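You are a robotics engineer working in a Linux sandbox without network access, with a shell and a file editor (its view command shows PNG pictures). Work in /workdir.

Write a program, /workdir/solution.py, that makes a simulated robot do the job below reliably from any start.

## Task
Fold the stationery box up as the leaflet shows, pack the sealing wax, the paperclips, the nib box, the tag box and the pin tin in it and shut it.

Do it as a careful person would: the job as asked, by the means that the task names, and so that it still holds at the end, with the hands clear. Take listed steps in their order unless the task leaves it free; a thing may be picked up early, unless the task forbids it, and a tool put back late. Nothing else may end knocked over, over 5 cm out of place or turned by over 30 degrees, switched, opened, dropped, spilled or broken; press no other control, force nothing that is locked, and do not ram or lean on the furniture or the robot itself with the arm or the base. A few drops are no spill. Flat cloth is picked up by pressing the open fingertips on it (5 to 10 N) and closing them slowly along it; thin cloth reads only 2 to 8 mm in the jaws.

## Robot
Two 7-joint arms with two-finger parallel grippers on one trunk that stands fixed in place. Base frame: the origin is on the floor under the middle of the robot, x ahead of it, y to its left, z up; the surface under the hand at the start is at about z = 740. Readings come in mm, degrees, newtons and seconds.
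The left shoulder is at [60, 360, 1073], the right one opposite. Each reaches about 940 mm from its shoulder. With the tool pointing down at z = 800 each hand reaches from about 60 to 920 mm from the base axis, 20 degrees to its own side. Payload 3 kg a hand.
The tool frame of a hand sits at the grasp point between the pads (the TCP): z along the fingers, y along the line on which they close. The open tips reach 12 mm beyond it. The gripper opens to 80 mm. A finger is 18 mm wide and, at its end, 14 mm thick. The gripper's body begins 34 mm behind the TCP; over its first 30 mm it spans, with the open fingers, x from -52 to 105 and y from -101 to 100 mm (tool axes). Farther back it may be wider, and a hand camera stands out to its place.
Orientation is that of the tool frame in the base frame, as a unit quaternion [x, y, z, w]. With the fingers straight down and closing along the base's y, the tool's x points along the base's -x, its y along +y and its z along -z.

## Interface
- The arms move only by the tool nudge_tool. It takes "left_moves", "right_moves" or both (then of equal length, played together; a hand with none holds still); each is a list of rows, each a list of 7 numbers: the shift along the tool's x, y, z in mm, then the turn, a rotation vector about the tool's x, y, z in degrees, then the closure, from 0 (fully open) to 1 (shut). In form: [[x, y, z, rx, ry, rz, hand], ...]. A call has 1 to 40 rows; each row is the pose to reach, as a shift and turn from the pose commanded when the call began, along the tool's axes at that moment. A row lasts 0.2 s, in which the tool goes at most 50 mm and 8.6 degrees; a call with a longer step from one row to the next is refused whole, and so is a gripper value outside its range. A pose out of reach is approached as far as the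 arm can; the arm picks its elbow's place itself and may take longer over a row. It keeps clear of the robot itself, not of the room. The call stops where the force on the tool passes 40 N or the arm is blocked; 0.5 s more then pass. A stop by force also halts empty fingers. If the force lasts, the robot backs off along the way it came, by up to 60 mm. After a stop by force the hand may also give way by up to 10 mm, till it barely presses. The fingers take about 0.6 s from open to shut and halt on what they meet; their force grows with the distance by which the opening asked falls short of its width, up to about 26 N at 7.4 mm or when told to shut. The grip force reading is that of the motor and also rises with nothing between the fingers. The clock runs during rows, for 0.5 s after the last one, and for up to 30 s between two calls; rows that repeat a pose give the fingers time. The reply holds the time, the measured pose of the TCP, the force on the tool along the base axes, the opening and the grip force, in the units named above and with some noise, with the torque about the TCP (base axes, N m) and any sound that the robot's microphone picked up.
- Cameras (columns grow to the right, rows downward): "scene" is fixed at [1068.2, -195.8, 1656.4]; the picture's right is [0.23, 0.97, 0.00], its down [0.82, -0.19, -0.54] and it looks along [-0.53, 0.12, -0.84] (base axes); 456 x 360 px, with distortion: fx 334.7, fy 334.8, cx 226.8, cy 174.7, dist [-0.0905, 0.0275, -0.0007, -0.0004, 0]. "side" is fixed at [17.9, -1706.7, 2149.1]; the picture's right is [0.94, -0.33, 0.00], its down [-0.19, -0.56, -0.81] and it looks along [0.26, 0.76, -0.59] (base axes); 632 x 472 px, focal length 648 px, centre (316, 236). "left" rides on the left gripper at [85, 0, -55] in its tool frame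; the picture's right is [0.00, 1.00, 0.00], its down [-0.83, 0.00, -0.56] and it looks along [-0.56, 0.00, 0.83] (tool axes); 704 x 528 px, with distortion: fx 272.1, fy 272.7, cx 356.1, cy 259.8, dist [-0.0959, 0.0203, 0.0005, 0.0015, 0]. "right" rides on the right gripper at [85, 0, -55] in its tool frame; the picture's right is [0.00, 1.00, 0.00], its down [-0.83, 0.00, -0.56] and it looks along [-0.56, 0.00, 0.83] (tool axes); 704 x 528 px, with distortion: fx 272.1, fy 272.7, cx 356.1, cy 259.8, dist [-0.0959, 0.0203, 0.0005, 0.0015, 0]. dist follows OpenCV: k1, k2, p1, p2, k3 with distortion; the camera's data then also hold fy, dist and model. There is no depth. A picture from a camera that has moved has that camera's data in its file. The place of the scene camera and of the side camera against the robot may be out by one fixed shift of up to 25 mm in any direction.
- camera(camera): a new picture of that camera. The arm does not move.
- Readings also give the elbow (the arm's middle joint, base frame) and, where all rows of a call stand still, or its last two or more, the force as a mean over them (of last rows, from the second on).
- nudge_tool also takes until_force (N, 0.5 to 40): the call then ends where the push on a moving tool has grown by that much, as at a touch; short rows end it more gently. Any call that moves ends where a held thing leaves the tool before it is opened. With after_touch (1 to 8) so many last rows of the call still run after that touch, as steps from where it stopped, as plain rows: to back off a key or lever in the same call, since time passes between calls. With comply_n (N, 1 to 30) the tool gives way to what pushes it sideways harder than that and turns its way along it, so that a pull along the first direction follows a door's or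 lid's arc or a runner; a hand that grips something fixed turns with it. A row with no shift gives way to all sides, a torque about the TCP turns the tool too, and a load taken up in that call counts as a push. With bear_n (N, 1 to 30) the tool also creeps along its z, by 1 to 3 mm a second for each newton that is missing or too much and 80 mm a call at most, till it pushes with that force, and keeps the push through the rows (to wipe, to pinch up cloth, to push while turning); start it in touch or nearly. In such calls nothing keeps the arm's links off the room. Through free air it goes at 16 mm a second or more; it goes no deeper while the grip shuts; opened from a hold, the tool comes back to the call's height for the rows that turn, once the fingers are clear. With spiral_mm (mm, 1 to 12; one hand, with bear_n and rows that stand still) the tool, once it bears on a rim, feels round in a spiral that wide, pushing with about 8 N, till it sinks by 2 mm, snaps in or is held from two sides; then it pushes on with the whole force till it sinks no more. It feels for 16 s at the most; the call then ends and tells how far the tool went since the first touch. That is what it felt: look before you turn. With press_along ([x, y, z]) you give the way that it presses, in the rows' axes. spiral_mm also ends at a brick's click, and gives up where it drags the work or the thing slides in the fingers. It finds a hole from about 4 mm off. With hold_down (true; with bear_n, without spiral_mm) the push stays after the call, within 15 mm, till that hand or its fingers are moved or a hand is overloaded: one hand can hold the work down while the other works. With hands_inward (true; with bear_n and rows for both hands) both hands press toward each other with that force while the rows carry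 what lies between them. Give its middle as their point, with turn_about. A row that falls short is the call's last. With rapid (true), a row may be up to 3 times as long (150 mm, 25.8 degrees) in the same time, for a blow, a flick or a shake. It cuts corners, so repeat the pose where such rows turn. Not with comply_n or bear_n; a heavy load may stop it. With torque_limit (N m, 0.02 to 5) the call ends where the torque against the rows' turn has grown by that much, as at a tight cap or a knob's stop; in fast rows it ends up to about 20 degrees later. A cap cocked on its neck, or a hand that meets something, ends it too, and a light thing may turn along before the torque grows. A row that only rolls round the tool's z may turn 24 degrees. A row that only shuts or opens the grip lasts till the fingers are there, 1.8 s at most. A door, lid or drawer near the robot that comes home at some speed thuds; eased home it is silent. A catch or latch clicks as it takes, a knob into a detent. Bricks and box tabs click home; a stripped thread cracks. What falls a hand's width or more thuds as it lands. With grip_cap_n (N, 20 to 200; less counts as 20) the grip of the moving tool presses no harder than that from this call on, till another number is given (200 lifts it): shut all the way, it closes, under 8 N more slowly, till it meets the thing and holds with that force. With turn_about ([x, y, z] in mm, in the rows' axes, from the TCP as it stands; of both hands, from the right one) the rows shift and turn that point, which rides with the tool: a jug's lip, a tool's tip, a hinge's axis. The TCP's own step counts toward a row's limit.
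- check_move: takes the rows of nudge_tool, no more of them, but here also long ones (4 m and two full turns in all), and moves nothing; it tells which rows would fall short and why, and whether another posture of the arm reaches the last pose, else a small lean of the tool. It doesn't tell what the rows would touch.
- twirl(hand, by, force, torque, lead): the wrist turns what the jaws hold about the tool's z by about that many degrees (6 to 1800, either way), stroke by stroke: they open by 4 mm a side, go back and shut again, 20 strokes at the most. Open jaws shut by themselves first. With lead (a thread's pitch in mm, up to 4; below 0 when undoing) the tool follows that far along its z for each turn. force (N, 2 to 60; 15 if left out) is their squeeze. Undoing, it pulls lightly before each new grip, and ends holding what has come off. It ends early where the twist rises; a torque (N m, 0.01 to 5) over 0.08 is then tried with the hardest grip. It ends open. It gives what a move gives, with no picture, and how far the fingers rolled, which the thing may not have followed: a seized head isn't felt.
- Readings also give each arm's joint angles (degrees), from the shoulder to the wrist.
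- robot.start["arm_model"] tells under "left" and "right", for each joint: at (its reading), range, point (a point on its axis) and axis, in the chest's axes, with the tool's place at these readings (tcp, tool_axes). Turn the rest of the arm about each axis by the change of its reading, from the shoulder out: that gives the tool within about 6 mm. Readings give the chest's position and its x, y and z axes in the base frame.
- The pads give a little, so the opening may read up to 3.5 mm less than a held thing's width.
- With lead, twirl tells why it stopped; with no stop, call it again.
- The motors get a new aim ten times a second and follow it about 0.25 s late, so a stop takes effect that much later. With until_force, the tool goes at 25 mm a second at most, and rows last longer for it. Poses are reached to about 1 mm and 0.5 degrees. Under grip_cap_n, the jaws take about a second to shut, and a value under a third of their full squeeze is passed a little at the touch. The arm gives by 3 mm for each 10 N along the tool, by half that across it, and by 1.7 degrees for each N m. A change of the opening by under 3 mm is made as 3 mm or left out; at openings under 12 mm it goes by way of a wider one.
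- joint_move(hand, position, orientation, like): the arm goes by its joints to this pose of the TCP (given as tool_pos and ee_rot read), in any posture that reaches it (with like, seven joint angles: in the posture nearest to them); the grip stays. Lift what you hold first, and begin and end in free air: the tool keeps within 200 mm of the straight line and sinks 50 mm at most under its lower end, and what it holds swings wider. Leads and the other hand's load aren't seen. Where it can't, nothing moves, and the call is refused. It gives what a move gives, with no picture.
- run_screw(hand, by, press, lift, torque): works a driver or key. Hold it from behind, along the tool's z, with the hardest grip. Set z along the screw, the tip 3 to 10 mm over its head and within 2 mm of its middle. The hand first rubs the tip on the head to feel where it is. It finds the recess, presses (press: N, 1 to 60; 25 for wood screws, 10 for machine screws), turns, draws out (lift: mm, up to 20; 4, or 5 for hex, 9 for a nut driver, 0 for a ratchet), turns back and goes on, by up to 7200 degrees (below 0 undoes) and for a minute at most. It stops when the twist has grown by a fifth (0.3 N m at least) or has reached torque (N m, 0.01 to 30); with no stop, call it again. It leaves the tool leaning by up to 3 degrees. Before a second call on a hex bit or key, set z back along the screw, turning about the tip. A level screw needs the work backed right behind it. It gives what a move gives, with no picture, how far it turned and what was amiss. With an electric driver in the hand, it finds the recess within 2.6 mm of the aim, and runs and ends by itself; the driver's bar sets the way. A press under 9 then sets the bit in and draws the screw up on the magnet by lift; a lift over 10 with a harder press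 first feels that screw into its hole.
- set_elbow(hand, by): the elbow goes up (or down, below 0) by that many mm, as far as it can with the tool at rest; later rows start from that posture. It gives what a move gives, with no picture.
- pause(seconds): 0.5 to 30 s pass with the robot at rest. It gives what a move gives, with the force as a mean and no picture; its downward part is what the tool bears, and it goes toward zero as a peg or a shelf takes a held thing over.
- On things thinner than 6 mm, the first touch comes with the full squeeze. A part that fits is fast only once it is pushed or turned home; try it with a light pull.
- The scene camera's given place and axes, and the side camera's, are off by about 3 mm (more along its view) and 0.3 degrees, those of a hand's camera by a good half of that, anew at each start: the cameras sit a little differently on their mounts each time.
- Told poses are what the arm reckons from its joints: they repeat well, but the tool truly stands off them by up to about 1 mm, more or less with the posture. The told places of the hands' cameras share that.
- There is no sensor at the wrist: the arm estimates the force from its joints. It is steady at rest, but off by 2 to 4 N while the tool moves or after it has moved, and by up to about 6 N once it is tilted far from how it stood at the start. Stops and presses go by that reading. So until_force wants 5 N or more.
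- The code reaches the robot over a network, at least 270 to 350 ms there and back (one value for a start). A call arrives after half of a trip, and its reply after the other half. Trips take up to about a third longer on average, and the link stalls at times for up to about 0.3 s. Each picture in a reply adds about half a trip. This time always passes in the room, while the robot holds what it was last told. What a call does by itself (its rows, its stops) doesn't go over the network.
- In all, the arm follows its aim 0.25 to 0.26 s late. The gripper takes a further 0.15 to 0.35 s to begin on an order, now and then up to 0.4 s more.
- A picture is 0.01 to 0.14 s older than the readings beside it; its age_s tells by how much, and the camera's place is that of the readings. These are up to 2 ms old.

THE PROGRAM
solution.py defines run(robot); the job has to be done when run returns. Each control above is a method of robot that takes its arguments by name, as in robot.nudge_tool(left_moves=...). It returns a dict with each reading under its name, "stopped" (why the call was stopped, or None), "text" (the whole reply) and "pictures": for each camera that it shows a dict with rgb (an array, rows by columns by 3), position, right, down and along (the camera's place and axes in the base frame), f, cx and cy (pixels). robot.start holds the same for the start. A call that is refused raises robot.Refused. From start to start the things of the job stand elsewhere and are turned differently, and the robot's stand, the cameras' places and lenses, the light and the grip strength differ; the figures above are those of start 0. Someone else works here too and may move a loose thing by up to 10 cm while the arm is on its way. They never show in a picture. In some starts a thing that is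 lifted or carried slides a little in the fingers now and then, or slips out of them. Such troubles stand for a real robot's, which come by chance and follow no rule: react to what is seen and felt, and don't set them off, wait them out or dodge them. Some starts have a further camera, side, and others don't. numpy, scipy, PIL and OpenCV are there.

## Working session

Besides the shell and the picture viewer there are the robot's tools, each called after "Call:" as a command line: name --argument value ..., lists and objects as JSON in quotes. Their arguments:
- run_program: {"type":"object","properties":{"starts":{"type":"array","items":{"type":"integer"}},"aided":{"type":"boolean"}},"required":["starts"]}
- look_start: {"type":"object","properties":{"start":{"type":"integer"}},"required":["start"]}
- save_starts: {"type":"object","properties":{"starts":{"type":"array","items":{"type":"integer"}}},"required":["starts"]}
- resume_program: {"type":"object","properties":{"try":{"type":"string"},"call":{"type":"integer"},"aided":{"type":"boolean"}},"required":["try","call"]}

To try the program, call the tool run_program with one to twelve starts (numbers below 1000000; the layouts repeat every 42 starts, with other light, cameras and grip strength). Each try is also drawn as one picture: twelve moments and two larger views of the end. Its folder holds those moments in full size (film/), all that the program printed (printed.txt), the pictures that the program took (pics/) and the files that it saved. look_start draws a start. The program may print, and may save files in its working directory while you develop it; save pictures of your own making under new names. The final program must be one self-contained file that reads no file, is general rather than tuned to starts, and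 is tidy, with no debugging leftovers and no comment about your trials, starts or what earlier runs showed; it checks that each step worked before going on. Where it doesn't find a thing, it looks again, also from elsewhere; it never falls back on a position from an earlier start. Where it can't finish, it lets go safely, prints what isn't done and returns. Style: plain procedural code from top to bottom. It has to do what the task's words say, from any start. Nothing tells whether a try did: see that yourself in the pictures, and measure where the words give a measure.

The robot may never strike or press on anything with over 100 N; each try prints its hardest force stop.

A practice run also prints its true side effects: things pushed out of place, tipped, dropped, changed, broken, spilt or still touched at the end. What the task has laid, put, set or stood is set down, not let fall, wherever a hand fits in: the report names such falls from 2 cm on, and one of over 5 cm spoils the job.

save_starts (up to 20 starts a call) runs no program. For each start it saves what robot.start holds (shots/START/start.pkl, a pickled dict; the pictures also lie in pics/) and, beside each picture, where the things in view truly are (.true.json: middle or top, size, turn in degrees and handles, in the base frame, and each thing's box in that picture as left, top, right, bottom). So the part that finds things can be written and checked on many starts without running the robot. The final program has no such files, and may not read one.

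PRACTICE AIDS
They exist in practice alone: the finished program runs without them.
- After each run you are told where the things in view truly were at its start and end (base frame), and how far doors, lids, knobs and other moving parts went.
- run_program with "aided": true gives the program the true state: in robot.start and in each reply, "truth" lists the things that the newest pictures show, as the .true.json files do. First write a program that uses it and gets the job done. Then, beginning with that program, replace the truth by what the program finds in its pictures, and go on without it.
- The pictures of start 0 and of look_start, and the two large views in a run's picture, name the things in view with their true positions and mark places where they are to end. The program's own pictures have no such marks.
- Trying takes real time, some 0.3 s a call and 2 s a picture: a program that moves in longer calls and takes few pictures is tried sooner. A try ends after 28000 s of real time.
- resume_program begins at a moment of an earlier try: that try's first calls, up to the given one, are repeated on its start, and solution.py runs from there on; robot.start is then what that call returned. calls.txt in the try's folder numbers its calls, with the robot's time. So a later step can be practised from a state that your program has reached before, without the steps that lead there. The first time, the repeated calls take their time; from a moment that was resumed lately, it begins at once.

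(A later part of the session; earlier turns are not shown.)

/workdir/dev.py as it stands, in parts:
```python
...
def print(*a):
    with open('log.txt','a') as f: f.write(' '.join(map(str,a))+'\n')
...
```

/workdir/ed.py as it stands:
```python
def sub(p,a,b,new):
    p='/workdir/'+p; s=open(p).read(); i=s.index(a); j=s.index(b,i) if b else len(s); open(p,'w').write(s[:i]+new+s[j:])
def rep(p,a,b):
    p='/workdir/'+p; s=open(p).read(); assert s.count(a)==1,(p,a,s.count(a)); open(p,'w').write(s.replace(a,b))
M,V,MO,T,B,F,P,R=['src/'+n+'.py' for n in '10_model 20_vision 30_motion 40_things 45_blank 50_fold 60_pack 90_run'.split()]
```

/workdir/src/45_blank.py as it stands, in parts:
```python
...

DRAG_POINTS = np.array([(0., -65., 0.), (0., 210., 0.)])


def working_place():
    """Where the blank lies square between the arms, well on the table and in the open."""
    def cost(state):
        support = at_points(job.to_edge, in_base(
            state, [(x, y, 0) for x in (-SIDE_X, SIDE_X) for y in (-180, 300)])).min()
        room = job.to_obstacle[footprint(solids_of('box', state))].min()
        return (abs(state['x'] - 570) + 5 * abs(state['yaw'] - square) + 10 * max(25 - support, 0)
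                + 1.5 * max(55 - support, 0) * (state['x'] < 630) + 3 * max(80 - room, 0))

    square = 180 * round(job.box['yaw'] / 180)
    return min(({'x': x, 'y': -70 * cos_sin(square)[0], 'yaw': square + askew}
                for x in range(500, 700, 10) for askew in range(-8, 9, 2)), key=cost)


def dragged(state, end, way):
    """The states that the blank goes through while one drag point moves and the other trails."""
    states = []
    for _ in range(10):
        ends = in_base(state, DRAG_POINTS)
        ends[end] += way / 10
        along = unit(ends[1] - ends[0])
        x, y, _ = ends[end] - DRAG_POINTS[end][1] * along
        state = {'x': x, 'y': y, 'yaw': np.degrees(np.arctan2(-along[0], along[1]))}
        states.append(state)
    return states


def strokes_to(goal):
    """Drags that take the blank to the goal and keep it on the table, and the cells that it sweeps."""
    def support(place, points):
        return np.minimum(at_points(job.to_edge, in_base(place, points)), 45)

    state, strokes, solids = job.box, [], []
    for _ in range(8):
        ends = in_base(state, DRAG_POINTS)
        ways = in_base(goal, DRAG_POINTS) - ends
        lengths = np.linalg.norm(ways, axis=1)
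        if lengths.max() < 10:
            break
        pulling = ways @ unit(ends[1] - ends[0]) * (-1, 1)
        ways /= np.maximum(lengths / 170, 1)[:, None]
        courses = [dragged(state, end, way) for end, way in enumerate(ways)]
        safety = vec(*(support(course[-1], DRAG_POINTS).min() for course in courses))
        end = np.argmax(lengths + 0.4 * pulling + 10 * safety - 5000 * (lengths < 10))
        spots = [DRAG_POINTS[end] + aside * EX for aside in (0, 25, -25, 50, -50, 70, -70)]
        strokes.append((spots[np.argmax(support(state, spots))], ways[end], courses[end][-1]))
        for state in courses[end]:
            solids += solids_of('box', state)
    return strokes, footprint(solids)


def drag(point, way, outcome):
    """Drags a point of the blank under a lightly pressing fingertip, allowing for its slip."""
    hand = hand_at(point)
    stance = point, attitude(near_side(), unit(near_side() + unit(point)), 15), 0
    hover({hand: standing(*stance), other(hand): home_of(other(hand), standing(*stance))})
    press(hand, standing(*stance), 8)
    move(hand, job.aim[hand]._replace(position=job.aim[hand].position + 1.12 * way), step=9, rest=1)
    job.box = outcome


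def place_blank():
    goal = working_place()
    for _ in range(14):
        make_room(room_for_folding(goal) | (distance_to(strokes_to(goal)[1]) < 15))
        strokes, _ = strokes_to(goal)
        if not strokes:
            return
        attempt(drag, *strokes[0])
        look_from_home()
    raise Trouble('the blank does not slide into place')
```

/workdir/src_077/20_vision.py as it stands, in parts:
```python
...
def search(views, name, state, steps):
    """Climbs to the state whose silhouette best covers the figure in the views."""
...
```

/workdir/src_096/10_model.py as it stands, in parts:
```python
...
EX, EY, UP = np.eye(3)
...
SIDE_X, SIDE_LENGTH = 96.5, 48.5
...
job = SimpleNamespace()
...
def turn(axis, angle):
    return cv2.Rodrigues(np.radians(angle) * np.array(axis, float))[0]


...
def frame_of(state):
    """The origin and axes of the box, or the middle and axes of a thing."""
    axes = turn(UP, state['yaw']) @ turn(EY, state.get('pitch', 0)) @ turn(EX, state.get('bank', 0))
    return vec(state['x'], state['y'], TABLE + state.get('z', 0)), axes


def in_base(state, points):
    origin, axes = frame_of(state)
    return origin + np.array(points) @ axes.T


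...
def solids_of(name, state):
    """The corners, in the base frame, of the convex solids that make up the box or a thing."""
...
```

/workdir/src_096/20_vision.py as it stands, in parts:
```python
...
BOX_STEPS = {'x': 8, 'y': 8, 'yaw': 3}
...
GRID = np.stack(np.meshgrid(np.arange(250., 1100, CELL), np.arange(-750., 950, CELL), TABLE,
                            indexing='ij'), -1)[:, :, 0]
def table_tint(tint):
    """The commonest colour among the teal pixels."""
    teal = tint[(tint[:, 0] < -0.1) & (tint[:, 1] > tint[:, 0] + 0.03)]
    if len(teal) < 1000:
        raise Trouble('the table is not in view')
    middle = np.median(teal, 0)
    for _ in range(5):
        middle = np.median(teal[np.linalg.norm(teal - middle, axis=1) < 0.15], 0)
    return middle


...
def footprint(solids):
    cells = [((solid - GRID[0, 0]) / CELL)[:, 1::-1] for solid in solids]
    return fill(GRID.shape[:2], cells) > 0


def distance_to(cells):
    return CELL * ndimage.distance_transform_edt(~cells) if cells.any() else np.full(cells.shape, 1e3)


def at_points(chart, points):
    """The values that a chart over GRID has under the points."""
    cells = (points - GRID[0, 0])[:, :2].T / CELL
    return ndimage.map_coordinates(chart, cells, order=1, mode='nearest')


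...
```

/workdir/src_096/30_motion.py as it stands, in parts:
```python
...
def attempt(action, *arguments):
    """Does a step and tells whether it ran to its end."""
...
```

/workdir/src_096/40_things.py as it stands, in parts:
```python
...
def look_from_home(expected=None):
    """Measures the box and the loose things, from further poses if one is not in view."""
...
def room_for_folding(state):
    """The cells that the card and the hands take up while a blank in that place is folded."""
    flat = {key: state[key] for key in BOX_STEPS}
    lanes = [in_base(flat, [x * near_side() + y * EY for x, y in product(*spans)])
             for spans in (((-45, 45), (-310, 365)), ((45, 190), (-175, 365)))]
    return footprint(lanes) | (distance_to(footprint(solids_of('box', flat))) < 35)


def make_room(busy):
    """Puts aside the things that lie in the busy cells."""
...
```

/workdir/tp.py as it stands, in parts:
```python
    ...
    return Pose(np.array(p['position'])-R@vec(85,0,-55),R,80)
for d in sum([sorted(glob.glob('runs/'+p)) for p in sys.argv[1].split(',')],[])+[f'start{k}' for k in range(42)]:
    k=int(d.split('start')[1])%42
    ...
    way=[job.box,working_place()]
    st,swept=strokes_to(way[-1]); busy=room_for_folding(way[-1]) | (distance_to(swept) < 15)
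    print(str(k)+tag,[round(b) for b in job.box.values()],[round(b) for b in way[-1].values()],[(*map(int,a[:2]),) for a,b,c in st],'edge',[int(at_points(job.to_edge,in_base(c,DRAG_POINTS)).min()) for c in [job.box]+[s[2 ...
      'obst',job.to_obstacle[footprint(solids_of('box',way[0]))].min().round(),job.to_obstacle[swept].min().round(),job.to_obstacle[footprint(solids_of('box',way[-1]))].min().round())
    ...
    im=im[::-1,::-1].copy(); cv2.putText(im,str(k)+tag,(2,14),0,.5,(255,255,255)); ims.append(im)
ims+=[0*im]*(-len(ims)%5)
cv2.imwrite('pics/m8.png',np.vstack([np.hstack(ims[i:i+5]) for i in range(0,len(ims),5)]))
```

```bash
cd /workdir && cat > td.py <<'E'
from data import *
exec(''.join(open(f).read() for f in sorted(glob.glob('src/*.py'))))
import re
for d in sorted(glob.glob('runs/09[46]*')+glob.glob('runs/085*')):
    st=None
    for l in open(d+'/log.txt'):
        m=re.search(r'\| (-?\d+\.\d) (-?\d+\.\d) (-?\d+\.\d)\b',l)
        if 'drag>press' in l: end=int(float(re.search(r'\[\S+ (\S+)',l)[1])>0)
        if m:
            new=dict(zip(BOX_STEPS,map(float,m.groups())))
            if 'attempt>drag' in l:
                way=in_base(new,DRAG_POINTS)[end]-in_base(st,DRAG_POINTS)[end]; p=dragged(st,end,way)[-1]; w=frame_of(st)[1].T@way
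                f=lambda a:(a+180)%360-180
                if np.linalg.norm(way)>20: print(d[5:],end,w[:2].round(),'pull' if w[1]*(2*end-1)>0 else 'push','pred %.1f real %.1f'%(f(p['yaw']-st['yaw']),f(new['yaw']-st['yaw'])))
            st=new
E
python3 td.py
```

```text
094_start126 0 [ 13. -34.] pull pred 2.6 real 1.5
094_start126 1 [-51.  -4.] push pred 10.6 real 3.9
094_start126 0 [35.  2.] push pred 7.2 real 2.7
094_start127 1 [-169.   40.] pull pred 30.7 real 22.3
094_start127 1 [-94.  68.] pull pred 16.8 real 13.6
094_start127 0 [101.  17.] push pred 21.3 real 9.8
094_start127 1 [-59.  -3.] push pred 12.2 real 4.3
094_start127 0 [36.  3.] push pred 7.5 real 3.4
094_start129 0 [-126. -122.] pull pred -20.3 real -11.5
094_start129 0 [-48. -71.] pull pred -8.7 real -3.7
094_start129 1 [62. -2.] push pred -12.9 real -5.2
094_start129 0 [-37.   2.] push pred -7.8 real -3.6
094_start130 1 [-29.  30.] pull pred 5.6 real 2.3
094_start130 0 [41.  0.] push pred 8.6 real 3.6
094_start130 1 [-23.   1.] pull pred 4.7 real 2.3
094_start131 0 [-56. -90.] pull pred -9.7 real -4.4
094_start131 1 [71. -1.] push pred -14.7 real -5.1
094_start131 0 [-46.   3.] push pred -9.5 real -5.2
094_start137 1 [35. 39.] pull pred -6.7 real -2.5
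094_start138 0 [-81. -11.] pull pred -16.3 real -8.6
094_start138 1 [116. -20.] push pred -24.4 real -9.7
094_start138 0 [-72.   8.] push pred -15.1 real -7.6
094_start138 1 [30. -1.] push pred -6.3 real -2.1
094_start2 1 [-132.  113.] pull pred 21.6 real 11.5
094_start2 0 [80. 31.] push pred 17.5 real 8.5
094_start2 1 [-54.  -4.] push pred 11.2 real 4.0
094_start2 0 [33.  2.] push pred 6.8 real 2.9
096_start139 0 [ -15. -110.] pull pred -2.5 real -1.1
096_start139 1 [-35.   9.] pull pred 7.1 real 3.0
096_start139 0 [22.  2.] push pred 4.5 real 2.3
096_start140 0 [ -9. -92.] pull pred -1.6 real -1.8
096_start141 1 [-119.   23.] pull pred 23.0 real 10.4
096_start141 0 [98. 11.] push pred 20.3 real 6.2
096_start141 1 [-66.  -6.] push pred 13.8 real 5.6
096_start141 0 [35.  2.] push pred 7.2 real 2.1
096_start141 1 [-22.  -1.] push pred 4.7 real 2.4
096_start142 0 [-142.  -33.] pull pred -26.5 real -12.8
096_start142 1 [111. -11.] push pred -22.9 real -8.5
096_start142 0 [-69.   6.] push pred -14.3 real -5.1
096_start142 1 [40. -2.] push pred -8.4 real -3.5
096_start142 0 [-21.   1.] push pred -4.3 real -1.8
096_start143 0 [-85.  12.] push pred -17.7 real -9.2
096_start143 1 [ 87. -10.] push pred -18.1 real -8.2
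096_start143 0 [-46.   2.] push pred -9.7 real -4.9
096_start144 0 [ -63. -115.] pull pred -10.5 real -4.2
096_start145 1 [103.  17.] pull pred -20.3 real -10.0
096_start145 0 [-111.   20.] push pred -23.3 real -10.8
096_start145 1 [63. -7.] push pred -13.2 real -5.7
096_start145 0 [-29.   2.] push pred -6.0 real -2.7
096_start146 0 [  -2. -185.] pull pred -0.3 real 1.4
096_start146 1 [-33.  -8.] push pred 7.0 real 3.3
096_start147 0 [-122.  -34.] pull pred -23.1 real -13.3
096_start148 0 [-55. -52.] pull pred -10.3 real -3.8
096_start148 1 [-57.   0.] pull pred 11.7 real 5.3
096_start148 0 [38.  0.] push pred 7.8 real 3.6
096_start149 0 [-149.  -41.] pull pred -27.4 real -13.4
096_start150 0 [-87. -61.] pull pred -15.8 real -8.0
096_start150 1 [35.  8.] pull pred -7.1 real -2.1
096_start150 0 [-20.  -1.] pull pred -4.2 real -2.4
```

```bash
cd /workdir && python3 - <<'E'
from ed import *
rep(B,'''(0., 210., 0.)])
''','''(0., 210., 0.)])
TRAIL = 600
''')
sub(B,'def dragged(state','def drag(point','''def dragged(state, end, way):
    """The states that the blank goes through in a drag: it follows like a trailer of length TRAIL."""
    states = []
    for _ in range(10):
        point = in_base(state, DRAG_POINTS[end]) + way / 10
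        sideways = way / 10 @ frame_of(state)[1][:, 0]
        yaw = state['yaw'] + np.degrees(sideways / TRAIL) * (-1 if end else 1)
        x, y, _ = point - turn(UP, yaw) @ DRAG_POINTS[end]
        state = {'x': x, 'y': y, 'yaw': yaw}
        states.append(state)
    return states


def support(state, points):
    return np.minimum(at_points(job.to_edge, in_base(state, points)), 55)


def next_stroke(state, goal):
    """The drag that gains most and keeps the blank on the table and in the open; None at the goal."""
    ways = in_base(goal, DRAG_POINTS) - in_base(state, DRAG_POINTS)
    pulling = ways @ frame_of(state)[1][:, 1] * (-1, 1)
    best, stroke = -np.inf, None
    for end, longest in product((0, 1), (170, 100, 50)):
        length = np.linalg.norm(ways[end])
        share = min(longest / length, 1)
        course = dragged(state, end, share * ways[end])
        room = job.to_obstacle[footprint(solids_of('box', course[-1]))].min()
        gain = (share * (length + 0.4 * pulling[end]) + 10 * support(course[-1], DRAG_POINTS).min()
                + 10 * min(room, 20))
        if length > 10 and gain > best:
            spots = [DRAG_POINTS[end] + aside * EX for aside in (0, 25, -25, 50, -50, 70, -70)]
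            spot = spots[np.argmax(np.minimum(support(state, spots), 35))]
            best, stroke = gain, (spot, share * ways[end], course)
    return stroke


def swept_to(goal):
    """The cells that the blank sweeps on its way to the goal."""
    states = [job.box]
    for _ in range(12):
        stroke = next_stroke(states[-1], goal)
        if stroke:
            states += stroke[2]
    return footprint([solid for state in states[1:] for solid in solids_of('box', state)])


''')
rep(B,'def drag(point, way, outcome):','def drag(point, way, course):')
rep(B,'job.box = outcome','job.box = course[-1]')
sub(B,'    for _ in range(14):','        look_from_home()','''    for _ in range(20):
        make_room(room_for_folding(goal) | (distance_to(swept_to(goal)) < 15))
        stroke = next_stroke(job.box, goal)
        if not stroke:
            return
        attempt(drag, *stroke)
''')
sub(B,'def support(state','def next_stroke','')
sub(B,'def working_place','        room = job.to_obstacle','''def support(state, points):
    """How far points of the blank are from the table's edge, as far as that matters."""
    return np.minimum(at_points(job.to_edge, in_base(state, points)), 55)


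def working_place():
    """Where the blank lies square between the arms, well on the table and in the open."""
    def cost(state):
        least = support(state, [(x, y, 0) for x in (-SIDE_X, SIDE_X) for y in (-180, 300)]).min()
''')
rep(B,'max(25 - support, 0)','max(25 - least, 0)')
rep(B,'1.5 * max(55 - support, 0)','1.5 * (55 - least)')
E
sed -n 1,30p src/45_blank.py
python3 - <<'E'
s=open('/workdir/tp.py').read()
s=s.replace("st,swept=strokes_to(way[-1]);","""t=time.time(); swept=swept_to(way[-1]); t=time.time()-t; st=[]; c=job.box
    while (q:=next_stroke(c,way[-1])) and len(st)<20: c=q[2][-1]; st.append((q[0],q[1],c))
   """).replace("[(*map(int,a[:2]),) for a,b,c in st]","' '.join(f'{int(a[0]) or str()}{\"FL\"[int(a[1]>0)]}{np.linalg.norm(b):.0f}' for a,b,c in st),round(t,1)")
open('/workdir/tp.py','w').write(s)
E
python3 tp.py '096*,094*,085*,072*'
```

```text
# -------------------------------------------------------- placing the blank

DRAG_POINTS = np.array([(0., -65., 0.), (0., 210., 0.)])
TRAIL = 600


def support(state, points):
    """How far points of the blank are from the table's edge, as far as that matters."""
    return np.minimum(at_points(job.to_edge, in_base(state, points)), 55)


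def working_place():
    """Where the blank lies square between the arms, well on the table and in the open."""
    def cost(state):
        least = support(state, [(x, y, 0) for x in (-SIDE_X, SIDE_X) for y in (-180, 300)]).min()
        room = job.to_obstacle[footprint(solids_of('box', state))].min()
        return (abs(state['x'] - 570) + 5 * abs(state['yaw'] - square) + 10 * max(25 - least, 0)
                + 1.5 * (55 - least) * (state['x'] < 630) + 3 * max(80 - room, 0))

    square = 180 * round(job.box['yaw'] / 180)
    return min(({'x': x, 'y': -70 * cos_sin(square)[0], 'yaw': square + askew}
                for x in range(500, 700, 10) for askew in range(-8, 9, 2)), key=cost)


def dragged(state, end, way):
    """The states that the blank goes through in a drag: it follows like a trailer of length TRAIL."""
    states = []
    for _ in range(10):
13 [659, 28, -4] [630, -70, 2] F101 L36 F19 L11 0.1 edge [181, 152, 132, 152, 146] obst 15.0 15.0 81.0
14 [597, -14, -178] [600, 70, -180] F84 0.1 edge [154, 152] obst 143.0 140.0 150.0
15 [580, -117, -29] [590, -70, 0] L117 F86 L47 F26 L14 0.1 edge [154, 104, 190, 157, 170, 157] obst 107.0 115.0 165.0
16 [671, 16, 34] [610, -70, 0] F137 L101 F56 L30 F16 0.1 edge [131, 81, 182, 152, 175, 158] obst 35.0 41.0 117.0
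17 [621, -53, 26] [570, -70, 0] F83 L87 F48 L26 F14 0.1 edge [128, 83, 170, 144, 169, 162] obst 27.0 35.0 101.0
18 [619, 37, 3] [570, -70, 0] F119 0.1 edge [192, 130] obst 30.0 35.0 80.0
19 [538, 105, -148] [570, 70, -180] L104 F107 L59 F32 L17 0.1 edge [138, 104, 207, 175, 207, 197] obst 30.0 40.0 105.0
20 [589, 119, -8] [550, -70, 0] F170 L47 F21 L11 0.1 edge [169, 134, 108, 129, 123] obst 57.0 52.0 60.0
21 [688, -13, 15] [600, -70, 0] F121 L19 F10 0.1 edge [199, 145, 160, 150] obst 20.0 30.0 105.0
22 [700, -36, -12] [630, -70, -4] F70 L63 F34 L19 F10 0.1 edge [191, 135, 101, 135, 123, 128] obst 14.0 15.0 107.0
23 [579, 40, 52] [570, -70, 0] L50 F50 L50 F100 L125 F98 L54 F29 L16 0.1 edge [38, 86, 65, 115, 66, 190, 136, 187, 158, 167] obst 63.0 29.0 90.0
24 [621, 0, 14] [570, -70, 0] F97 L30 F16 0.1 edge [227, 190, 210, 195] obst 84.0 90.0 109.0
0 [556, -34, -8] [550, -70, 4] F37 L53 F29 L16 0.1 edge [151, 154, 125, 154, 146] obst 27.0 25.0 85.0
1 [680, 249, 123] [600, 70, 180] L170 L121 F153 L85 F47 L25 F14 0.1 edge [48, 109, 149, 65, 149, 124, 150, 142] obst 14.0 0.0 100.0
3 [677, 168, 29] [630, -70, 2] F170 F88 L57 F31 L17 0.1 edge [124, 106, 95, 151, 132, 141] obst 35.0 45.0 130.0
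4 [556, -100, -10] [570, -70, 0] L41 F36 L19 F10 0.1 edge [159, 145, 176, 157, 162] obst 164.0 142.0 141.0
5 [575, 22, 18] [570, -70, 0] F99 L64 F35 L19 F10 0.1 edge [136, 126, 190, 161, 172, 161] obst 135.0 135.0 163.0
11 [594, 110, -176] [570, 70, -178] L50 0.1 edge [184, 151] obst 80.0 85.0 105.0
12 [602, -36, 25] [570, -70, -6] F50 L50 F54 L81 F44 L24 F13 0.1 edge [71, 50, 100, 70, 151, 127, 151, 144] obst 15.0 15.0 80.0
2 [593, 225, 150] [550, 70, 180] F165 L100 F57 L78 F43 L23 F13 0.1 edge [137, 63, 159, 127, 204, 181, 204, 198] obst 18.0 16.0 86.0
6 [654, 147, -159] [630, 70, -180] L135 F46 L25 F13 0.1 edge [173, 119, 164, 140, 147] obst 29.0 41.0 100.0
7 [712, 138, -6] [630, -70, 2] F170 F51 L58 F31 L17 0.1 edge [217, 149, 127, 96, 127, 118] obst 45.0 50.0 176.0
8 [644, 79, 4] [570, -70, 0] F169 L18 0.1 edge [220, 155, 145] obst 15.0 25.0 95.0
9 [550, 231, -172] [530, 70, -178] L168 0.1 edge [180, 142] obst 45.0 45.0 80.0
28 [597, 122, 45] [610, -70, 0] F170 L142 F98 L54 F29 L16 0.1 edge [49, 53, 194, 140, 189, 160, 168] obst 105.0 52.0 135.0
38 [558, 321, 170] [530, 70, 180] L170 L84 F28 L15 0.1 edge [186, 187, 190, 174, 189] obst 67.0 60.0 85.0
40 [678, -6, 34] [630, -70, 4] F50 L71 F91 L50 F27 L15 0.1 edge [77, 59, 130, 80, 130, 115, 130] obst 109.0 115.0 153.0
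10* [576, 35, -10] [570, -70, 0] F106 L38 F20 L11 0.1 edge [155, 155, 135, 155, 149] obst 110.0 86.0 90.0
25* [541, 148, 5] [630, -70, 0] F170 F64 L48 F26 L14 0.1 edge [108, 140, 152, 178, 152, 159] obst 180.0 80.0 100.0
26* [674, 42, -5] [630, -70, 0] F119 L34 F19 L10 0.1 edge [168, 125, 107, 125, 119] obst 27.0 30.0 112.0
27* [626, 100, 15] [600, -70, 6] F170 L11 0.1 edge [139, 120, 130] obst 15.0 21.0 72.0
29* [607, -90, -9] [610, -70, 0] L39 F30 L16 0.1 edge [160, 145, 171, 155] obst 80.0 84.0 105.0
30* [569, 106, 18] [570, -70, 0] F170 L57 F33 L18 0.1 edge [119, 123, 179, 162, 179] obst 68.0 74.0 95.0
31* [651, 188, 17] [650, -70, 0] F170 F92 L45 F25 L13 0.1 edge [106, 106, 104, 149, 130, 137] obst 50.0 56.0 95.0
32* [593, -21, -16] [570, -70, -2] F52 L65 F35 L19 F10 0.1 edge [166, 162, 127, 162, 152, 158] obst 40.0 45.0 124.0
33* [603, -66, 19] [540, -70, -2] F87 L63 F34 L19 F10 0.1 edge [133, 84, 147, 128, 147, 141] obst 40.0 47.0 82.0
34* [582, 119, -162] [570, 70, -180] L98 F46 L25 F14 0.1 edge [186, 148, 194, 181, 189] obst 32.0 43.0 100.0
35* [543, 69, 15] [540, -70, 4] F142 L33 F18 0.1 edge [98, 112, 145, 135] obst 38.0 45.0 65.0
36* [628, 87, 17] [630, -70, 0] F161 L56 F30 L16 0.1 edge [101, 99, 155, 139, 150] obst 135.0 139.0 150.0
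37* [561, -123, -26] [570, -70, 0] L112 F78 L43 F23 L13 0.1 edge [151, 112, 189, 166, 182, 169] obst 76.0 87.0 103.0
39* [581, 169, 20] [540, -70, 6] F170 F79 L13 0.1 edge [140, 123, 111, 124] obst 14.0 15.0 79.0
41* [609, 133, 33] [570, -70, 0] F170 F57 L86 F47 L25 F14 0.1 edge [84, 78, 75, 159, 134, 159, 152] obst 67.0 76.0 150.0<string>:1067: RuntimeWarning: divide by zero encountered in scalar divide
```

```bash
cd /workdir && python3 - <<'E'
from ed import *
rep(B,'share = min(longest / length, 1)','share = longest / max(length, longest)')
rep(B,"room = job.to_obstacle[footprint(solids_of('box', course[-1]))].min()","room = np.mean([room_round(place) for place in course[1::2]])")
rep(B,"+ 10 * min(room, 20))","+ 20 * room)")
rep(B,"room = np.mean([room_round(place) for place in course[1::2]])","room = np.mean([min(room_round(place), 25) for place in course[1::2]])")
rep(B,"""        room = job.to_obstacle[footprint(solids_of('box', state))].min()
        return (abs""","        return (abs")
rep(B,"3 * max(80 - room, 0))","3 * max(80 - room_round(state), 0))")
rep(B,"def working_place():",'''def room_round(state):
    return job.to_obstacle[footprint(solids_of('box', state))].min()


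def working_place():''')
E
python3 tp.py '096*,094*,085*,072*' | awk '{print}' | grep -E '^(1|2|12|23|28|40|41\*|39\*|13|22|8|27\*) '; ./build.py
```

```text
13 [659, 28, -4] [630, -70, 2] F101 L36 F19 L11 0.2 edge [181, 152, 132, 152, 146] obst 15.0 15.0 81.0
22 [700, -36, -12] [630, -70, -4] L105 0.1 edge [191, 123] obst 14.0 22.0 107.0
23 [579, 40, 52] [570, -70, 0] L50 F50 L50 F100 L125 F98 L54 F29 L16 0.2 edge [38, 86, 65, 115, 66, 190, 136, 187, 158, 167] obst 63.0 29.0 90.0
1 [680, 249, 123] [600, 70, 180] L170 L121 F153 L85 F47 L25 F14 0.2 edge [48, 109, 149, 65, 149, 124, 150, 142] obst 14.0 0.0 100.0
12 [602, -36, 25] [570, -70, -6] F50 L50 F54 L81 F44 L24 F13 0.2 edge [71, 50, 100, 70, 151, 127, 151, 144] obst 15.0 15.0 80.0
2 [593, 225, 150] [550, 70, 180] F165 L100 F57 L78 F43 L23 F13 0.2 edge [137, 63, 159, 127, 204, 181, 204, 198] obst 18.0 16.0 86.0
8 [644, 79, 4] [570, -70, 0] F169 L18 0.2 edge [220, 155, 145] obst 15.0 25.0 95.0
28 [597, 122, 45] [610, -70, 0] F170 L142 F98 L54 F29 L16 0.2 edge [49, 53, 194, 140, 189, 160, 168] obst 105.0 52.0 135.0
40 [678, -6, 34] [630, -70, 4] F50 L71 F91 L50 F27 L15 0.2 edge [77, 59, 130, 80, 130, 115, 130] obst 109.0 115.0 153.0
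27* [626, 100, 15] [600, -70, 6] F170 L11 0.2 edge [139, 120, 130] obst 15.0 21.0 72.0
39* [581, 169, 20] [540, -70, 6] F170 F79 L13 0.2 edge [140, 123, 111, 124] obst 14.0 15.0 79.0
41* [609, 133, 33] [570, -70, 0] F170 F57 L86 F47 L25 F14 0.2 edge [84, 78, 75, 159, 134, 159, 152] obst 67.0 76.0 150.0
```

```bash
cd /workdir && python3 - <<'E'
from ed import *
rep(B,"room = np.mean([min(room_round(place), 25) for place in course[1::2]])","room = min(15, *map(room_round, course[1::2]))")
E
python3 tp.py '096*,094*,085*,072*' | grep -E '^(1|2|12|23|28|40|41\*|39\*|13|22|8|27\*) '; ./build.py
```

```text
13 [659, 28, -4] [630, -70, 2] F101 L36 F19 L11 0.2 edge [181, 152, 132, 152, 146] obst 15.0 15.0 81.0
22 [700, -36, -12] [630, -70, -4] F70 L63 F34 L19 F10 0.2 edge [191, 135, 101, 135, 123, 128] obst 14.0 15.0 107.0
23 [579, 40, 52] [570, -70, 0] L50 F50 L50 F100 L125 F98 L54 F29 L16 0.2 edge [38, 86, 65, 115, 66, 190, 136, 187, 158, 167] obst 63.0 29.0 90.0
1 [680, 249, 123] [600, 70, 180] L170 L121 F153 L85 F47 L25 F14 0.2 edge [48, 109, 149, 65, 149, 124, 150, 142] obst 14.0 0.0 100.0
12 [602, -36, 25] [570, -70, -6] F50 L50 F54 L81 F44 L24 F13 0.2 edge [71, 50, 100, 70, 151, 127, 151, 144] obst 15.0 15.0 80.0
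2 [593, 225, 150] [550, 70, 180] F165 L100 F57 L78 F43 L23 F13 0.2 edge [137, 63, 159, 127, 204, 181, 204, 198] obst 18.0 16.0 86.0
8 [644, 79, 4] [570, -70, 0] F169 L18 0.2 edge [220, 155, 145] obst 15.0 25.0 95.0
28 [597, 122, 45] [610, -70, 0] F170 L142 F98 L54 F29 L16 0.2 edge [49, 53, 194, 140, 189, 160, 168] obst 105.0 52.0 135.0
40 [678, -6, 34] [630, -70, 4] F50 L71 F91 L50 F27 L15 0.2 edge [77, 59, 130, 80, 130, 115, 130] obst 109.0 115.0 153.0
27* [626, 100, 15] [600, -70, 6] F170 L11 0.2 edge [139, 120, 130] obst 15.0 21.0 72.0
39* [581, 169, 20] [540, -70, 6] F170 F79 L13 0.2 edge [140, 123, 111, 124] obst 14.0 15.0 79.0
41* [609, 133, 33] [570, -70, 0] F170 F57 L86 F47 L25 F14 0.2 edge [84, 78, 75, 159, 134, 159, 152] obst 67.0 76.0 150.0
```

```bash
cd /workdir && python3 - <<'E'
import sys
sys.argv=['x','094_start127']
s=open('tp.py').read().replace("+[f'start{k}' for k in range(42)]","").split("ims+=[0*im]")[0]
exec(s)
for a,b,c in st: print(a,b.round(),{k:round(v) for k,v in c.items()},room_round(c))
o=[]
for c in [job.box]+[c for a,b,c in st][:4]:
    im=np.zeros(GRID.shape,'u1'); im[job.to_edge>0]=(120,120,40); im[job.to_obstacle==0]=(0,0,200); im[footprint(solids_of('box',c))]+=np.uint8([0,100,50]); o.append(im[::-1,::-1])
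cv2.imwrite('pics/m8.png',np.hstack(o))
E
```

```text
1 [680, 249, 123] [600, 70, 180] L170 L121 F153 L85 F47 L25 F14 0.2 edge [48, 109, 149, 65, 149, 124, 150, 142] obst 14.0 0.0 100.0
[  0. 210.   0.] [  56. -160.    0.] {'x': 700, 'y': 130, 'yaw': 138} 0.0
[  0. 210.   0.] [  40. -114.    0.] {'x': 712, 'y': 38, 'yaw': 148} 0.0
[  0. -65.   0.] [-147.   42.    0.] {'x': 580, 'y': 73, 'yaw': 162} 98.2344135219425
[  0. 210.   0.] [ 84. -13.   0.] {'x': 636, 'y': 67, 'yaw': 170} 55.0
[  0. -65.   0.] [-47.   4.   0.] {'x': 594, 'y': 70, 'yaw': 175} 100.0
[  0. 210.   0.] [25. -1.  0.] {'x': 611, 'y': 70, 'yaw': 177} 85.0
[  0. -65.   0.] [-14.   0.   0.] {'x': 598, 'y': 70, 'yaw': 178} 100.0
```

View /workdir/pics/m8.png

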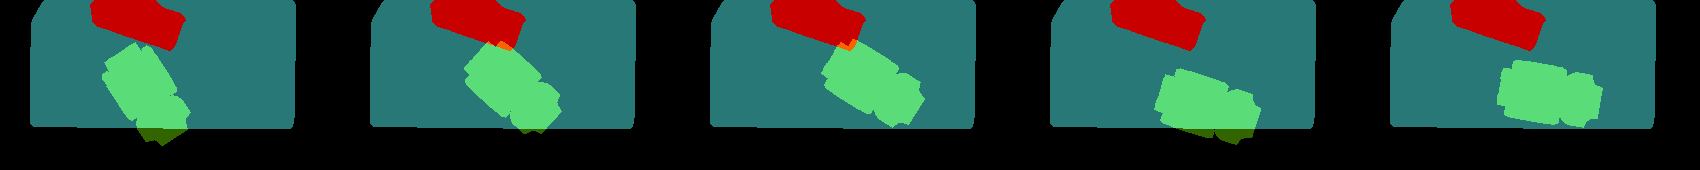

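```bash
cd /workdir && python3 - <<'E'
from ed import *
sub(B,"    for end, longest in product","def swept_to",'''    for end, longest, veer in product((0, 1), (170, 100, 50), (0, 15, -15, 30, -30)):
        length = np.linalg.norm(ways[end])
        way = turn(UP, veer) @ ways[end] * longest / max(length, longest)
        course = dragged(state, end, way)
        gain = (length - np.linalg.norm(ways[end] - way) + 0.4 * way @ to_lid * (1 if end else -1)
                + 10 * support(course[-1], DRAG_POINTS).min()
                + 20 * min(15, *map(room_round, course)))
        if length > 10 and gain > best:
            spots = [DRAG_POINTS[end] + aside * EX for aside in (0, 25, -25, 50, -50, 70, -70)]
            best, stroke = gain, (spots[np.argmax(np.minimum(support(state, spots), 35))], way, course)
    return stroke


''')
rep(B,"    pulling = ways @ frame_of(state)[1][:, 1] * (-1, 1)\n","    to_lid = frame_of(state)[1][:, 1]\n")
rep(B,"""    for _ in range(10):
        point = in_base(state, DRAG_POINTS[end]) + way / 10
        sideways = way / 10 @ frame_of""","""    for _ in range(5):
        point = in_base(state, DRAG_POINTS[end]) + way / 5
        sideways = way / 5 @ frame_of""")
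rep(B,"""        if stroke:
            states += stroke[2]
""","""        if not stroke:
            break
        states += stroke[2]
""")
E
python3 tp.py '096*,094*,085*,072*' ; ./build.py
```

```text
13 [659, 28, -4] [630, -70, 2] F101 L36 F19 L11 0.3 edge [181, 152, 132, 152, 146] obst 15.0 20.0 81.0
14 [597, -14, -178] [600, 70, -180] F84 0.1 edge [154, 152] obst 143.0 140.0 150.0
15 [580, -117, -29] [590, -70, 0] L117 F86 L47 F26 L14 0.4 edge [154, 105, 190, 157, 170, 157] obst 107.0 125.0 165.0
16 [671, 16, 34] [610, -70, 0] F137 L101 F56 L30 F16 0.4 edge [131, 81, 182, 152, 175, 158] obst 35.0 50.0 117.0
17 [621, -53, 26] [570, -70, 0] F83 L87 F48 L26 F14 0.4 edge [128, 83, 169, 143, 170, 162] obst 27.0 45.0 101.0
18 [619, 37, 3] [570, -70, 0] F119 0.1 edge [192, 130] obst 30.0 40.0 80.0
19 [538, 105, -148] [570, 70, -180] L104 F107 L59 F32 L17 0.4 edge [138, 105, 207, 175, 207, 197] obst 30.0 45.0 105.0
20 [589, 119, -8] [550, -70, 0] F170 L47 F21 L11 0.3 edge [169, 134, 108, 130, 123] obst 57.0 52.0 60.0
21 [688, -13, 15] [600, -70, 0] F121 L19 F10 0.2 edge [199, 146, 160, 150] obst 20.0 41.0 105.0
22 [700, -36, -12] [630, -70, -4] F70 L63 F34 L19 F10 0.4 edge [191, 135, 101, 135, 123, 128] obst 14.0 18.0 107.0
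23 [579, 40, 52] [570, -70, 0] F148 L139 F139 L78 F42 L23 F13 0.5 edge [38, 70, 190, 113, 190, 158, 171, 158] obst 63.0 27.0 90.0
24 [621, 0, 14] [570, -70, 0] F97 L29 F16 0.2 edge [227, 190, 210, 194] obst 84.0 97.0 109.0
0 [556, -34, -8] [550, -70, 4] F37 L53 F29 L16 0.3 edge [151, 154, 125, 154, 146] obst 27.0 25.0 85.0
1 [680, 249, 123] [600, 70, 180] L50 L50 L170 L50 F115 L98 F67 L36 F20 L11 0.7 edge [48, 57, 50, 49, 91, 62, 150, 113, 149, 139, 149] obst 14.0 10.0 100.0
3 [677, 168, 29] [630, -70, 2] F170 F88 L56 F31 L17 0.4 edge [124, 107, 96, 151, 132, 141] obst 35.0 52.0 130.0
4 [556, -100, -10] [570, -70, 0] L41 F36 L19 F10 0.3 edge [159, 145, 176, 157, 162] obst 164.0 142.0 141.0
5 [575, 22, 18] [570, -70, 0] F99 L64 F35 L19 F10 0.4 edge [136, 126, 190, 161, 172, 161] obst 135.0 135.0 163.0
11 [594, 110, -176] [570, 70, -178] L50 0.1 edge [184, 151] obst 80.0 87.0 105.0
12 [602, -36, 25] [570, -70, -6] F78 L101 F77 L42 F23 L12 0.4 edge [71, 65, 151, 110, 151, 139, 151] obst 15.0 15.0 80.0
2 [593, 225, 150] [550, 70, 180] L170 L97 F77 L43 F23 L13 0.4 edge [137, 109, 197, 161, 204, 192, 205] obst 18.0 15.0 86.0
6 [654, 147, -159] [630, 70, -180] L135 F45 L25 F13 0.3 edge [173, 119, 164, 139, 147] obst 29.0 54.0 100.0
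7 [712, 138, -6] [630, -70, 2] F170 F51 L58 F32 L17 0.4 edge [217, 149, 127, 96, 127, 118] obst 45.0 50.0 176.0
8 [644, 79, 4] [570, -70, 0] F169 L18 0.2 edge [220, 155, 145] obst 15.0 30.0 95.0
9 [550, 231, -172] [530, 70, -178] L168 0.1 edge [180, 142] obst 45.0 45.0 80.0
28 [597, 122, 45] [610, -70, 0] F170 L109 F125 L69 F38 L20 F11 0.5 edge [49, 86, 194, 125, 194, 160, 171, 160] obst 105.0 27.0 135.0
38 [558, 321, 170] [530, 70, 180] L170 L84 F28 L15 0.3 edge [186, 187, 190, 174, 190] obst 67.0 60.0 85.0
40 [678, -6, 34] [630, -70, 4] F100 L79 F65 L36 F19 L10 0.4 edge [77, 54, 130, 94, 130, 119, 130] obst 109.0 125.0 153.0
10* [576, 35, -10] [570, -70, 0] F106 L38 F20 L11 0.3 edge [155, 155, 135, 155, 149] obst 110.0 86.0 90.0
25* [541, 148, 5] [630, -70, 0] F170 F64 L49 F26 L14 0.4 edge [108, 140, 152, 178, 152, 159] obst 180.0 80.0 100.0
26* [674, 42, -5] [630, -70, 0] F119 L34 F19 L10 0.3 edge [168, 125, 106, 125, 119] obst 27.0 35.0 112.0
27* [626, 100, 15] [600, -70, 6] F170 L11 0.2 edge [139, 121, 130] obst 15.0 25.0 72.0
29* [607, -90, -9] [610, -70, 0] L39 F30 L16 0.2 edge [160, 145, 171, 155] obst 80.0 86.0 105.0
30* [569, 106, 18] [570, -70, 0] F170 L56 F33 L18 0.3 edge [119, 123, 180, 162, 179] obst 68.0 81.0 95.0
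31* [651, 188, 17] [650, -70, 0] F170 F92 L45 F24 L13 0.4 edge [106, 106, 105, 150, 130, 137] obst 50.0 61.0 95.0
32* [593, -21, -16] [570, -70, -2] F52 L65 F35 L19 F10 0.4 edge [166, 162, 127, 162, 152, 158] obst 40.0 45.0 124.0
33* [603, -66, 19] [540, -70, -2] F87 L63 F34 L19 F10 0.4 edge [133, 84, 147, 128, 147, 141] obst 40.0 56.0 82.0
34* [582, 119, -162] [570, 70, -180] L98 F46 L25 F14 0.3 edge [186, 149, 195, 181, 189] obst 32.0 52.0 100.0
35* [543, 69, 15] [540, -70, 4] F142 L33 F18 0.2 edge [98, 113, 145, 135] obst 38.0 49.0 65.0
36* [628, 87, 17] [630, -70, 0] F161 L56 F30 L16 0.3 edge [101, 100, 155, 139, 150] obst 135.0 140.0 150.0
37* [561, -123, -26] [570, -70, 0] L112 F78 L42 F23 L13 0.4 edge [151, 113, 189, 166, 182, 170] obst 76.0 96.0 103.0
39* [581, 169, 20] [540, -70, 6] F170 F79 L13 0.2 edge [140, 123, 111, 124] obst 14.0 15.0 79.0
41* [609, 133, 33] [570, -70, 0] F170 F57 L85 F47 L25 F14 0.4 edge [84, 79, 75, 160, 134, 159, 152] obst 67.0 89.0 150.0
```

Call:
run_program --starts '[191,169,151,152,153,154,155,156,157,158,159,160]' --aided true

```text
start 191: the program ran to its end; ended at 1107 s after 484 calls; force stops 0; side effects: none; picture: runs/097_start191/film.png
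truly, at the start (base frame, mm): stationery box middle [579.0, 39.0, 741.0], turned 52.0 degrees; sealing wax middle [591.0, -209.0, 749.0], turned -142.0 degrees; stationery box inside top [577.0, 40.0, 743.0], turned 52.0 degrees; paperclips middle [744.0, -204.0, 750.0], turned 159.0 degrees; nib box middle [425.0, 371.0, 749.0], turned -15.0 degrees; tag box middle [655.0, 451.0, 749.0], turned -156.0 degrees; pin tin middle [784.0, -289.0, 750.0], turned -58.0 degrees; stationery box right back ear middle [570.0, 199.0, 741.0], turned to 0.0 degrees (shut 90.0, open 0.0); stationery box right lid wing middle [482.0, 255.0, 741.0], turned to 0.0 degrees (shut 90.0, open 0.0); stationery box right side middle [653.0, 134.0, 741.0], turned to 0.0 degrees (shut 90.0, open 0.0); stationery box left front ear middle [589.0, -122.0, 741.0], turned to -0.0 degrees (shut 90.0, open 0.0); stationery box back wall middle [495.0, 104.0, 741.0], turned to -0.0 degrees (shut 90.0, open 0.0); stationery box lid middle [416.0, 166.0, 741.0], turned to -0.0 degrees (shut 90.0, open 0.0); stationery box left side middle [504.0, -56.0, 741.0], turned to 0.0 degrees (shut 90.0, open 0.0); stationery box right front ear middle [738.0, 68.0, 741.0], turned to -0.0 degrees (shut 90.0, open 0.0); stationery box inner wall middle [705.0, -59.0, 741.0], turned to -0.0 degrees (shut 90.0, open 0.0)
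truly, at the end (base frame, mm): stationery box middle [582.0, -71.0, 741.0], turned 1.0 degrees; sealing wax middle [546.0, -73.0, 752.0], turned -179.0 degrees; stationery box inside top [582.0, -70.0, 743.0], turned 1.0 degrees; paperclips middle [546.0, -27.0, 753.0], turned -179.0 degrees; nib box middle [547.0, -116.0, 752.0], turned 1.0 degrees; tag box middle [627.0, -98.0, 752.0], turned 91.0 degrees; pin tin middle [623.0, -29.0, 753.0], turned -6.0 degrees; stationery box wall top middle [584.0, -150.0, 790.0], turned to 79.9 degrees (shut 90.0, open 0.0); stationery box left front ear middle [517.0, -151.0, 766.0], turned to 89.6 degrees (shut 90.0, open 0.0); stationery box front wall middle [584.0, -153.0, 766.0], turned to 89.5 degrees (shut 90.0, open 0.0); stationery box inner wall middle [584.0, -146.0, 767.0], turned to 99.1 degrees (shut 90.0, open 0.0); stationery box lid flap middle [584.0, -142.0, 763.0], turned to 87.1 degrees (shut 90.0, open 0.0); stationery box right front ear middle [651.0, -148.0, 766.0], turned to 89.6 degrees (shut 90.0, open 0.0); stationery box lid middle [582.0, -66.0, 786.0], turned to 93.0 degrees (shut 90.0, open 0.0); stationery box left lid wing middle [490.0, -70.0, 768.0], turned to 89.4 degrees (shut 90.0, open 0.0); stationery box left side middle [486.0, -74.0, 766.0], turned to 89.9 degrees (shut 90.0, open 0.0)
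truly, parts that move: stationery box right back ear turns from 90 (shut) to 0 (open) degrees: 0 at the start, -44.2 to 145.3 on the way, 85.2 at the end; stationery box right lid wing turns from 90 (shut) to 0 (open) degrees: 0 at the start, 0 to 160 on the way, 94.1 at the end; stationery box right side turns from 90 (shut) to 0 (open) degrees: 0 at the start, 0 to 150.6 on the way, 88.8 at the end; stationery box left front ear turns from 90 (shut) to 0 (open) degrees: -0 at the start, -28.8 to 147.2 on the way, 89.6 at the end; stationery box back wall turns from 90 (shut) to 0 (open) degrees: -0 at the start, -0.1 to 90.6 on the way, 89.4 at the end; stationery box lid turns from 90 (shut) to 0 (open) degrees: -0 at the start, -0 to 93 on the way, 93 at the end; stationery box left side turns from 90 (shut) to 0 (open) degrees: 0 at the start, 0 to 148.4 on the way, 89.9 at the end; stationery box right front ear turns from 90 (shut) to 0 (open) degrees: -0 at the start, -42.7 to 149.6 on the way, 89.6 at the end

start 169: the program ran to its end; ended at 1296 s after 550 calls; force stops 0; side effects: none; picture: runs/097_start169/film.png
truly, at the start (base frame, mm): stationery box middle [680.0, 249.0, 741.0], turned 123.0 degrees; sealing wax middle [653.0, -181.0, 749.0], turned -36.0 degrees; stationery box inside top [679.0, 248.0, 743.0], turned 123.0 degrees; paperclips middle [540.0, -266.0, 750.0], turned 150.0 degrees; nib box middle [599.0, 535.0, 749.0], turned -177.0 degrees; tag box middle [812.0, 535.0, 749.0], turned -45.0 degrees; pin tin middle [738.0, -335.0, 750.0], turned 60.0 degrees; stationery box left lid wing middle [565.0, 42.0, 741.0], turned to 0.0 degrees (shut 90.0, open 0.0); stationery box left back ear middle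 [658.0, 91.0, 741.0], turned to 0.0 degrees (shut 90.0, open 0.0); stationery box right side middle [614.0, 350.0, 741.0], turned to 0.0 degrees (shut 90.0, open 0.0); stationery box right back ear middle [526.0, 293.0, 741.0], turned to 0.0 degrees (shut 90.0, open 0.0); stationery box back wall middle [592.0, 191.0, 741.0], turned to -0.0 degrees (shut 90.0, open 0.0); stationery box lid flap middle [427.0, 84.0, 741.0], turned to -0.0 degrees (shut 90.0, open 0.0); stationery box lid middle [507.0, 137.0, 741.0], turned to -0.0 degrees (shut 90.0, open 0.0); stationery box right front ear middle [705.0, 409.0, 741.0], turned to -0.0 degrees (shut 90.0, open 0.0); stationery box right lid wing middle [445.0, 227.0, 741.0], turned to 0.0 degrees (shut 90.0, open 0.0)
truly, at the end (base frame, mm): stationery box middle [614.0, 70.0, 741.0], turned 178.0 degrees; sealing wax middle [578.0, 68.0, 752.0], turned -2.0 degrees; stationery box inside top [614.0, 68.0, 743.0], turned 178.0 degrees; paperclips middle [581.0, 115.0, 753.0], turned 179.0 degrees; nib box middle [575.0, 25.0, 752.0], turned 179.0 degrees; tag box middle [658.0, 41.0, 752.0], turned -91.0 degrees; pin tin middle [659.0, 109.0, 753.0], turned 99.0 degrees; stationery box wall top middle [616.0, 149.0, 790.0], turned to 80.0 degrees (shut 90.0, open 0.0); stationery box right front ear middle [549.0, 150.0, 766.0], turned to 89.6 degrees (shut 90.0, open 0.0); stationery box front wall middle [616.0, 152.0, 766.0], turned to 89.5 degrees (shut 90.0, open 0.0); stationery box lid flap middle [616.0, 140.0, 769.0], turned to 86.8 degrees (shut 90.0, open 0.0); stationery box inner wall middle [616.0, 145.0, 767.0], turned to 99.0 degrees (shut 90.0, open 0.0); stationery box lid middle [614.0, 63.0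, 789.0], turned to 92.8 degrees (shut 90.0, open 0.0); stationery box right lid wing middle [522.0, 69.0, 771.0], turned to 89.8 degrees (shut 90.0, open 0.0); stationery box right side middle [517.0, 73.0, 766.0], turned to 90.0 degrees (shut 90.0, open 0.0); stationery box left front ear middle [684.0, 147.0, 766.0], turned to 89.6 degrees (shut 90.0, open 0.0)
truly, parts that move: stationery box left lid wing turns from 90 (shut) to 0 (open) degrees: 0 at the start, 0 to 158.7 on the way, 93.4 at the end; stationery box left back ear turns from 90 (shut) to 0 (open) degrees: 0 at the start, -30.4 to 142.4 on the way, 84.3 at the end; stationery box right side turns from 90 (shut) to 0 (open) degrees: 0 at the start, 0 to 148.1 on the way, 90 at the end; stationery box right back ear turns from 90 (shut) to 0 (open) degrees: 0 at the start, -34.4 to 149.5 on the way, 87 at the end; stationery box back wall turns from 90 (shut) to 0 (open) degrees: -0 at the start, -0.8 to 90.3 on the way, 87.4 at the end; stationery box lid flap turns from 90 (shut) to 0 (open) degrees: -0 at the start, -0 to 134.4 on the way, 86.8 at the end; stationery box lid turns from 90 (shut) to 0 (open) degrees: -0 at the start, -0 to 92.8 on the way, 92.8 at the end; stationery box right front ear turns from 90 (shut) to 0 (open) degrees: -0 at the start, -28.2 to 146.3 on the way, 89.6 at the end

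start 151: the program ran to its end; ended at 1065 s after 458 calls; force stops 0; side effects: none; picture: runs/097_start151/film.png
truly, at the start (base frame, mm): stationery box middle [541.0, 148.0, 741.0], turned 5.0 degrees; sealing wax middle [625.0, -132.0, 749.0], turned -56.0 degrees; stationery box inside top [541.0, 150.0, 743.0], turned 5.0 degrees; paperclips middle [703.0, -286.0, 750.0], turned -117.0 degrees; nib box middle [446.0, 524.0, 749.0], turned 113.0 degrees; tag box middle [540.0, 549.0, 749.0], turned -67.0 degrees; pin tin middle [515.0, -235.0, 750.0], turned -106.0 degrees; stationery box left lid wing middle [413.0, 347.0, 741.0], turned to 0.0 degrees (shut 90.0, open 0.0); stationery box lid middle [523.0, 354.0, 741.0], turned to 0.0 degrees (shut 90.0, open 0.0); stationery box lid flap middle [515.0, 449.0, 741.0], turned to 0.0 degrees (shut 90.0, open 0.0); stationery box left back ear middle [412.0, 243.0, 741.0], turned to 0.0 degrees (shut 90.0, open 0.0); stationery box back wall middle [532.0, 254.0, 741.0], turned to -0.0 degrees (shut 90.0, open 0.0); stationery box inner wall middle [555.0, -11.0, 741.0], turned to 0.0 degrees (shut 90.0, open 0.0); stationery box right lid wing middle [633.0, 366.0, 741.0], turned to 0.0 degrees (shut 90.0, open 0.0); stationery box wall top middle [553.0, 16.0, 741.0], turned to -0.0 degrees (shut 90.0, open 0.0); stationery box left front ear middle [431.0, 31.0, 741.0], turned to -0.0 degrees (shut 90.0, open 0.0)
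truly, at the end (base frame, mm): stationery box middle [576.0, -74.0, 741.0], turned 0.0 degrees; stationery box inside top [576.0, -73.0, 743.0], turned 0.0 degrees; nib box middle [540.0, -117.0, 752.0], turned -1.0 degrees; tag box middle [621.0, -99.0, 752.0], turned -90.0 degrees; stationery box wall top middle [575.0, -153.0, 790.0], turned to 79.9 degrees (shut 90.0, open 0.0); stationery box front wall middle [575.0, -156.0, 766.0], turned to 89.5 degrees (shut 90.0, open 0.0); stationery box left front ear middle [508.0, -152.0, 766.0], turned to 89.6 degrees (shut 90.0, open 0.0); stationery box inner wall middle [575.0, -149.0, 767.0], turned to 99.1 degrees (shut 90.0, open 0.0); stationery box lid flap middle [575.0, -145.0, 763.0], turned to 87.4 degrees (shut 90.0, open 0.0); stationery box right front ear middle [643.0, -153.0, 766.0], turned to 89.6 degrees (shut 90.0, open 0.0); stationery box lid middle [576.0, -69.0, 786.0], turned to 92.7 degrees (shut 90.0, open 0.0); stationery box left lid wing middle [484.0, -71.0, 768.0], turned to 90.0 degrees (shut 90.0, open 0.0); stationery box left side middle [479.0, -74.0, 766.0], turned to 90.0 degrees (shut 90.0, open 0.0); stationery box right lid wing middle [667.0, -72.0, 768.0], turned to 93.5 degrees (shut 90.0, open 0.0); stationery box right side middle [673.0, -75.0, 766.0], turned to 89.5 degrees (shut 90.0, open 0.0); stationery box back wall middle [576.0, 7.0, 766.0], turned to 89.7 degrees (shut 90.0, open 0.0)
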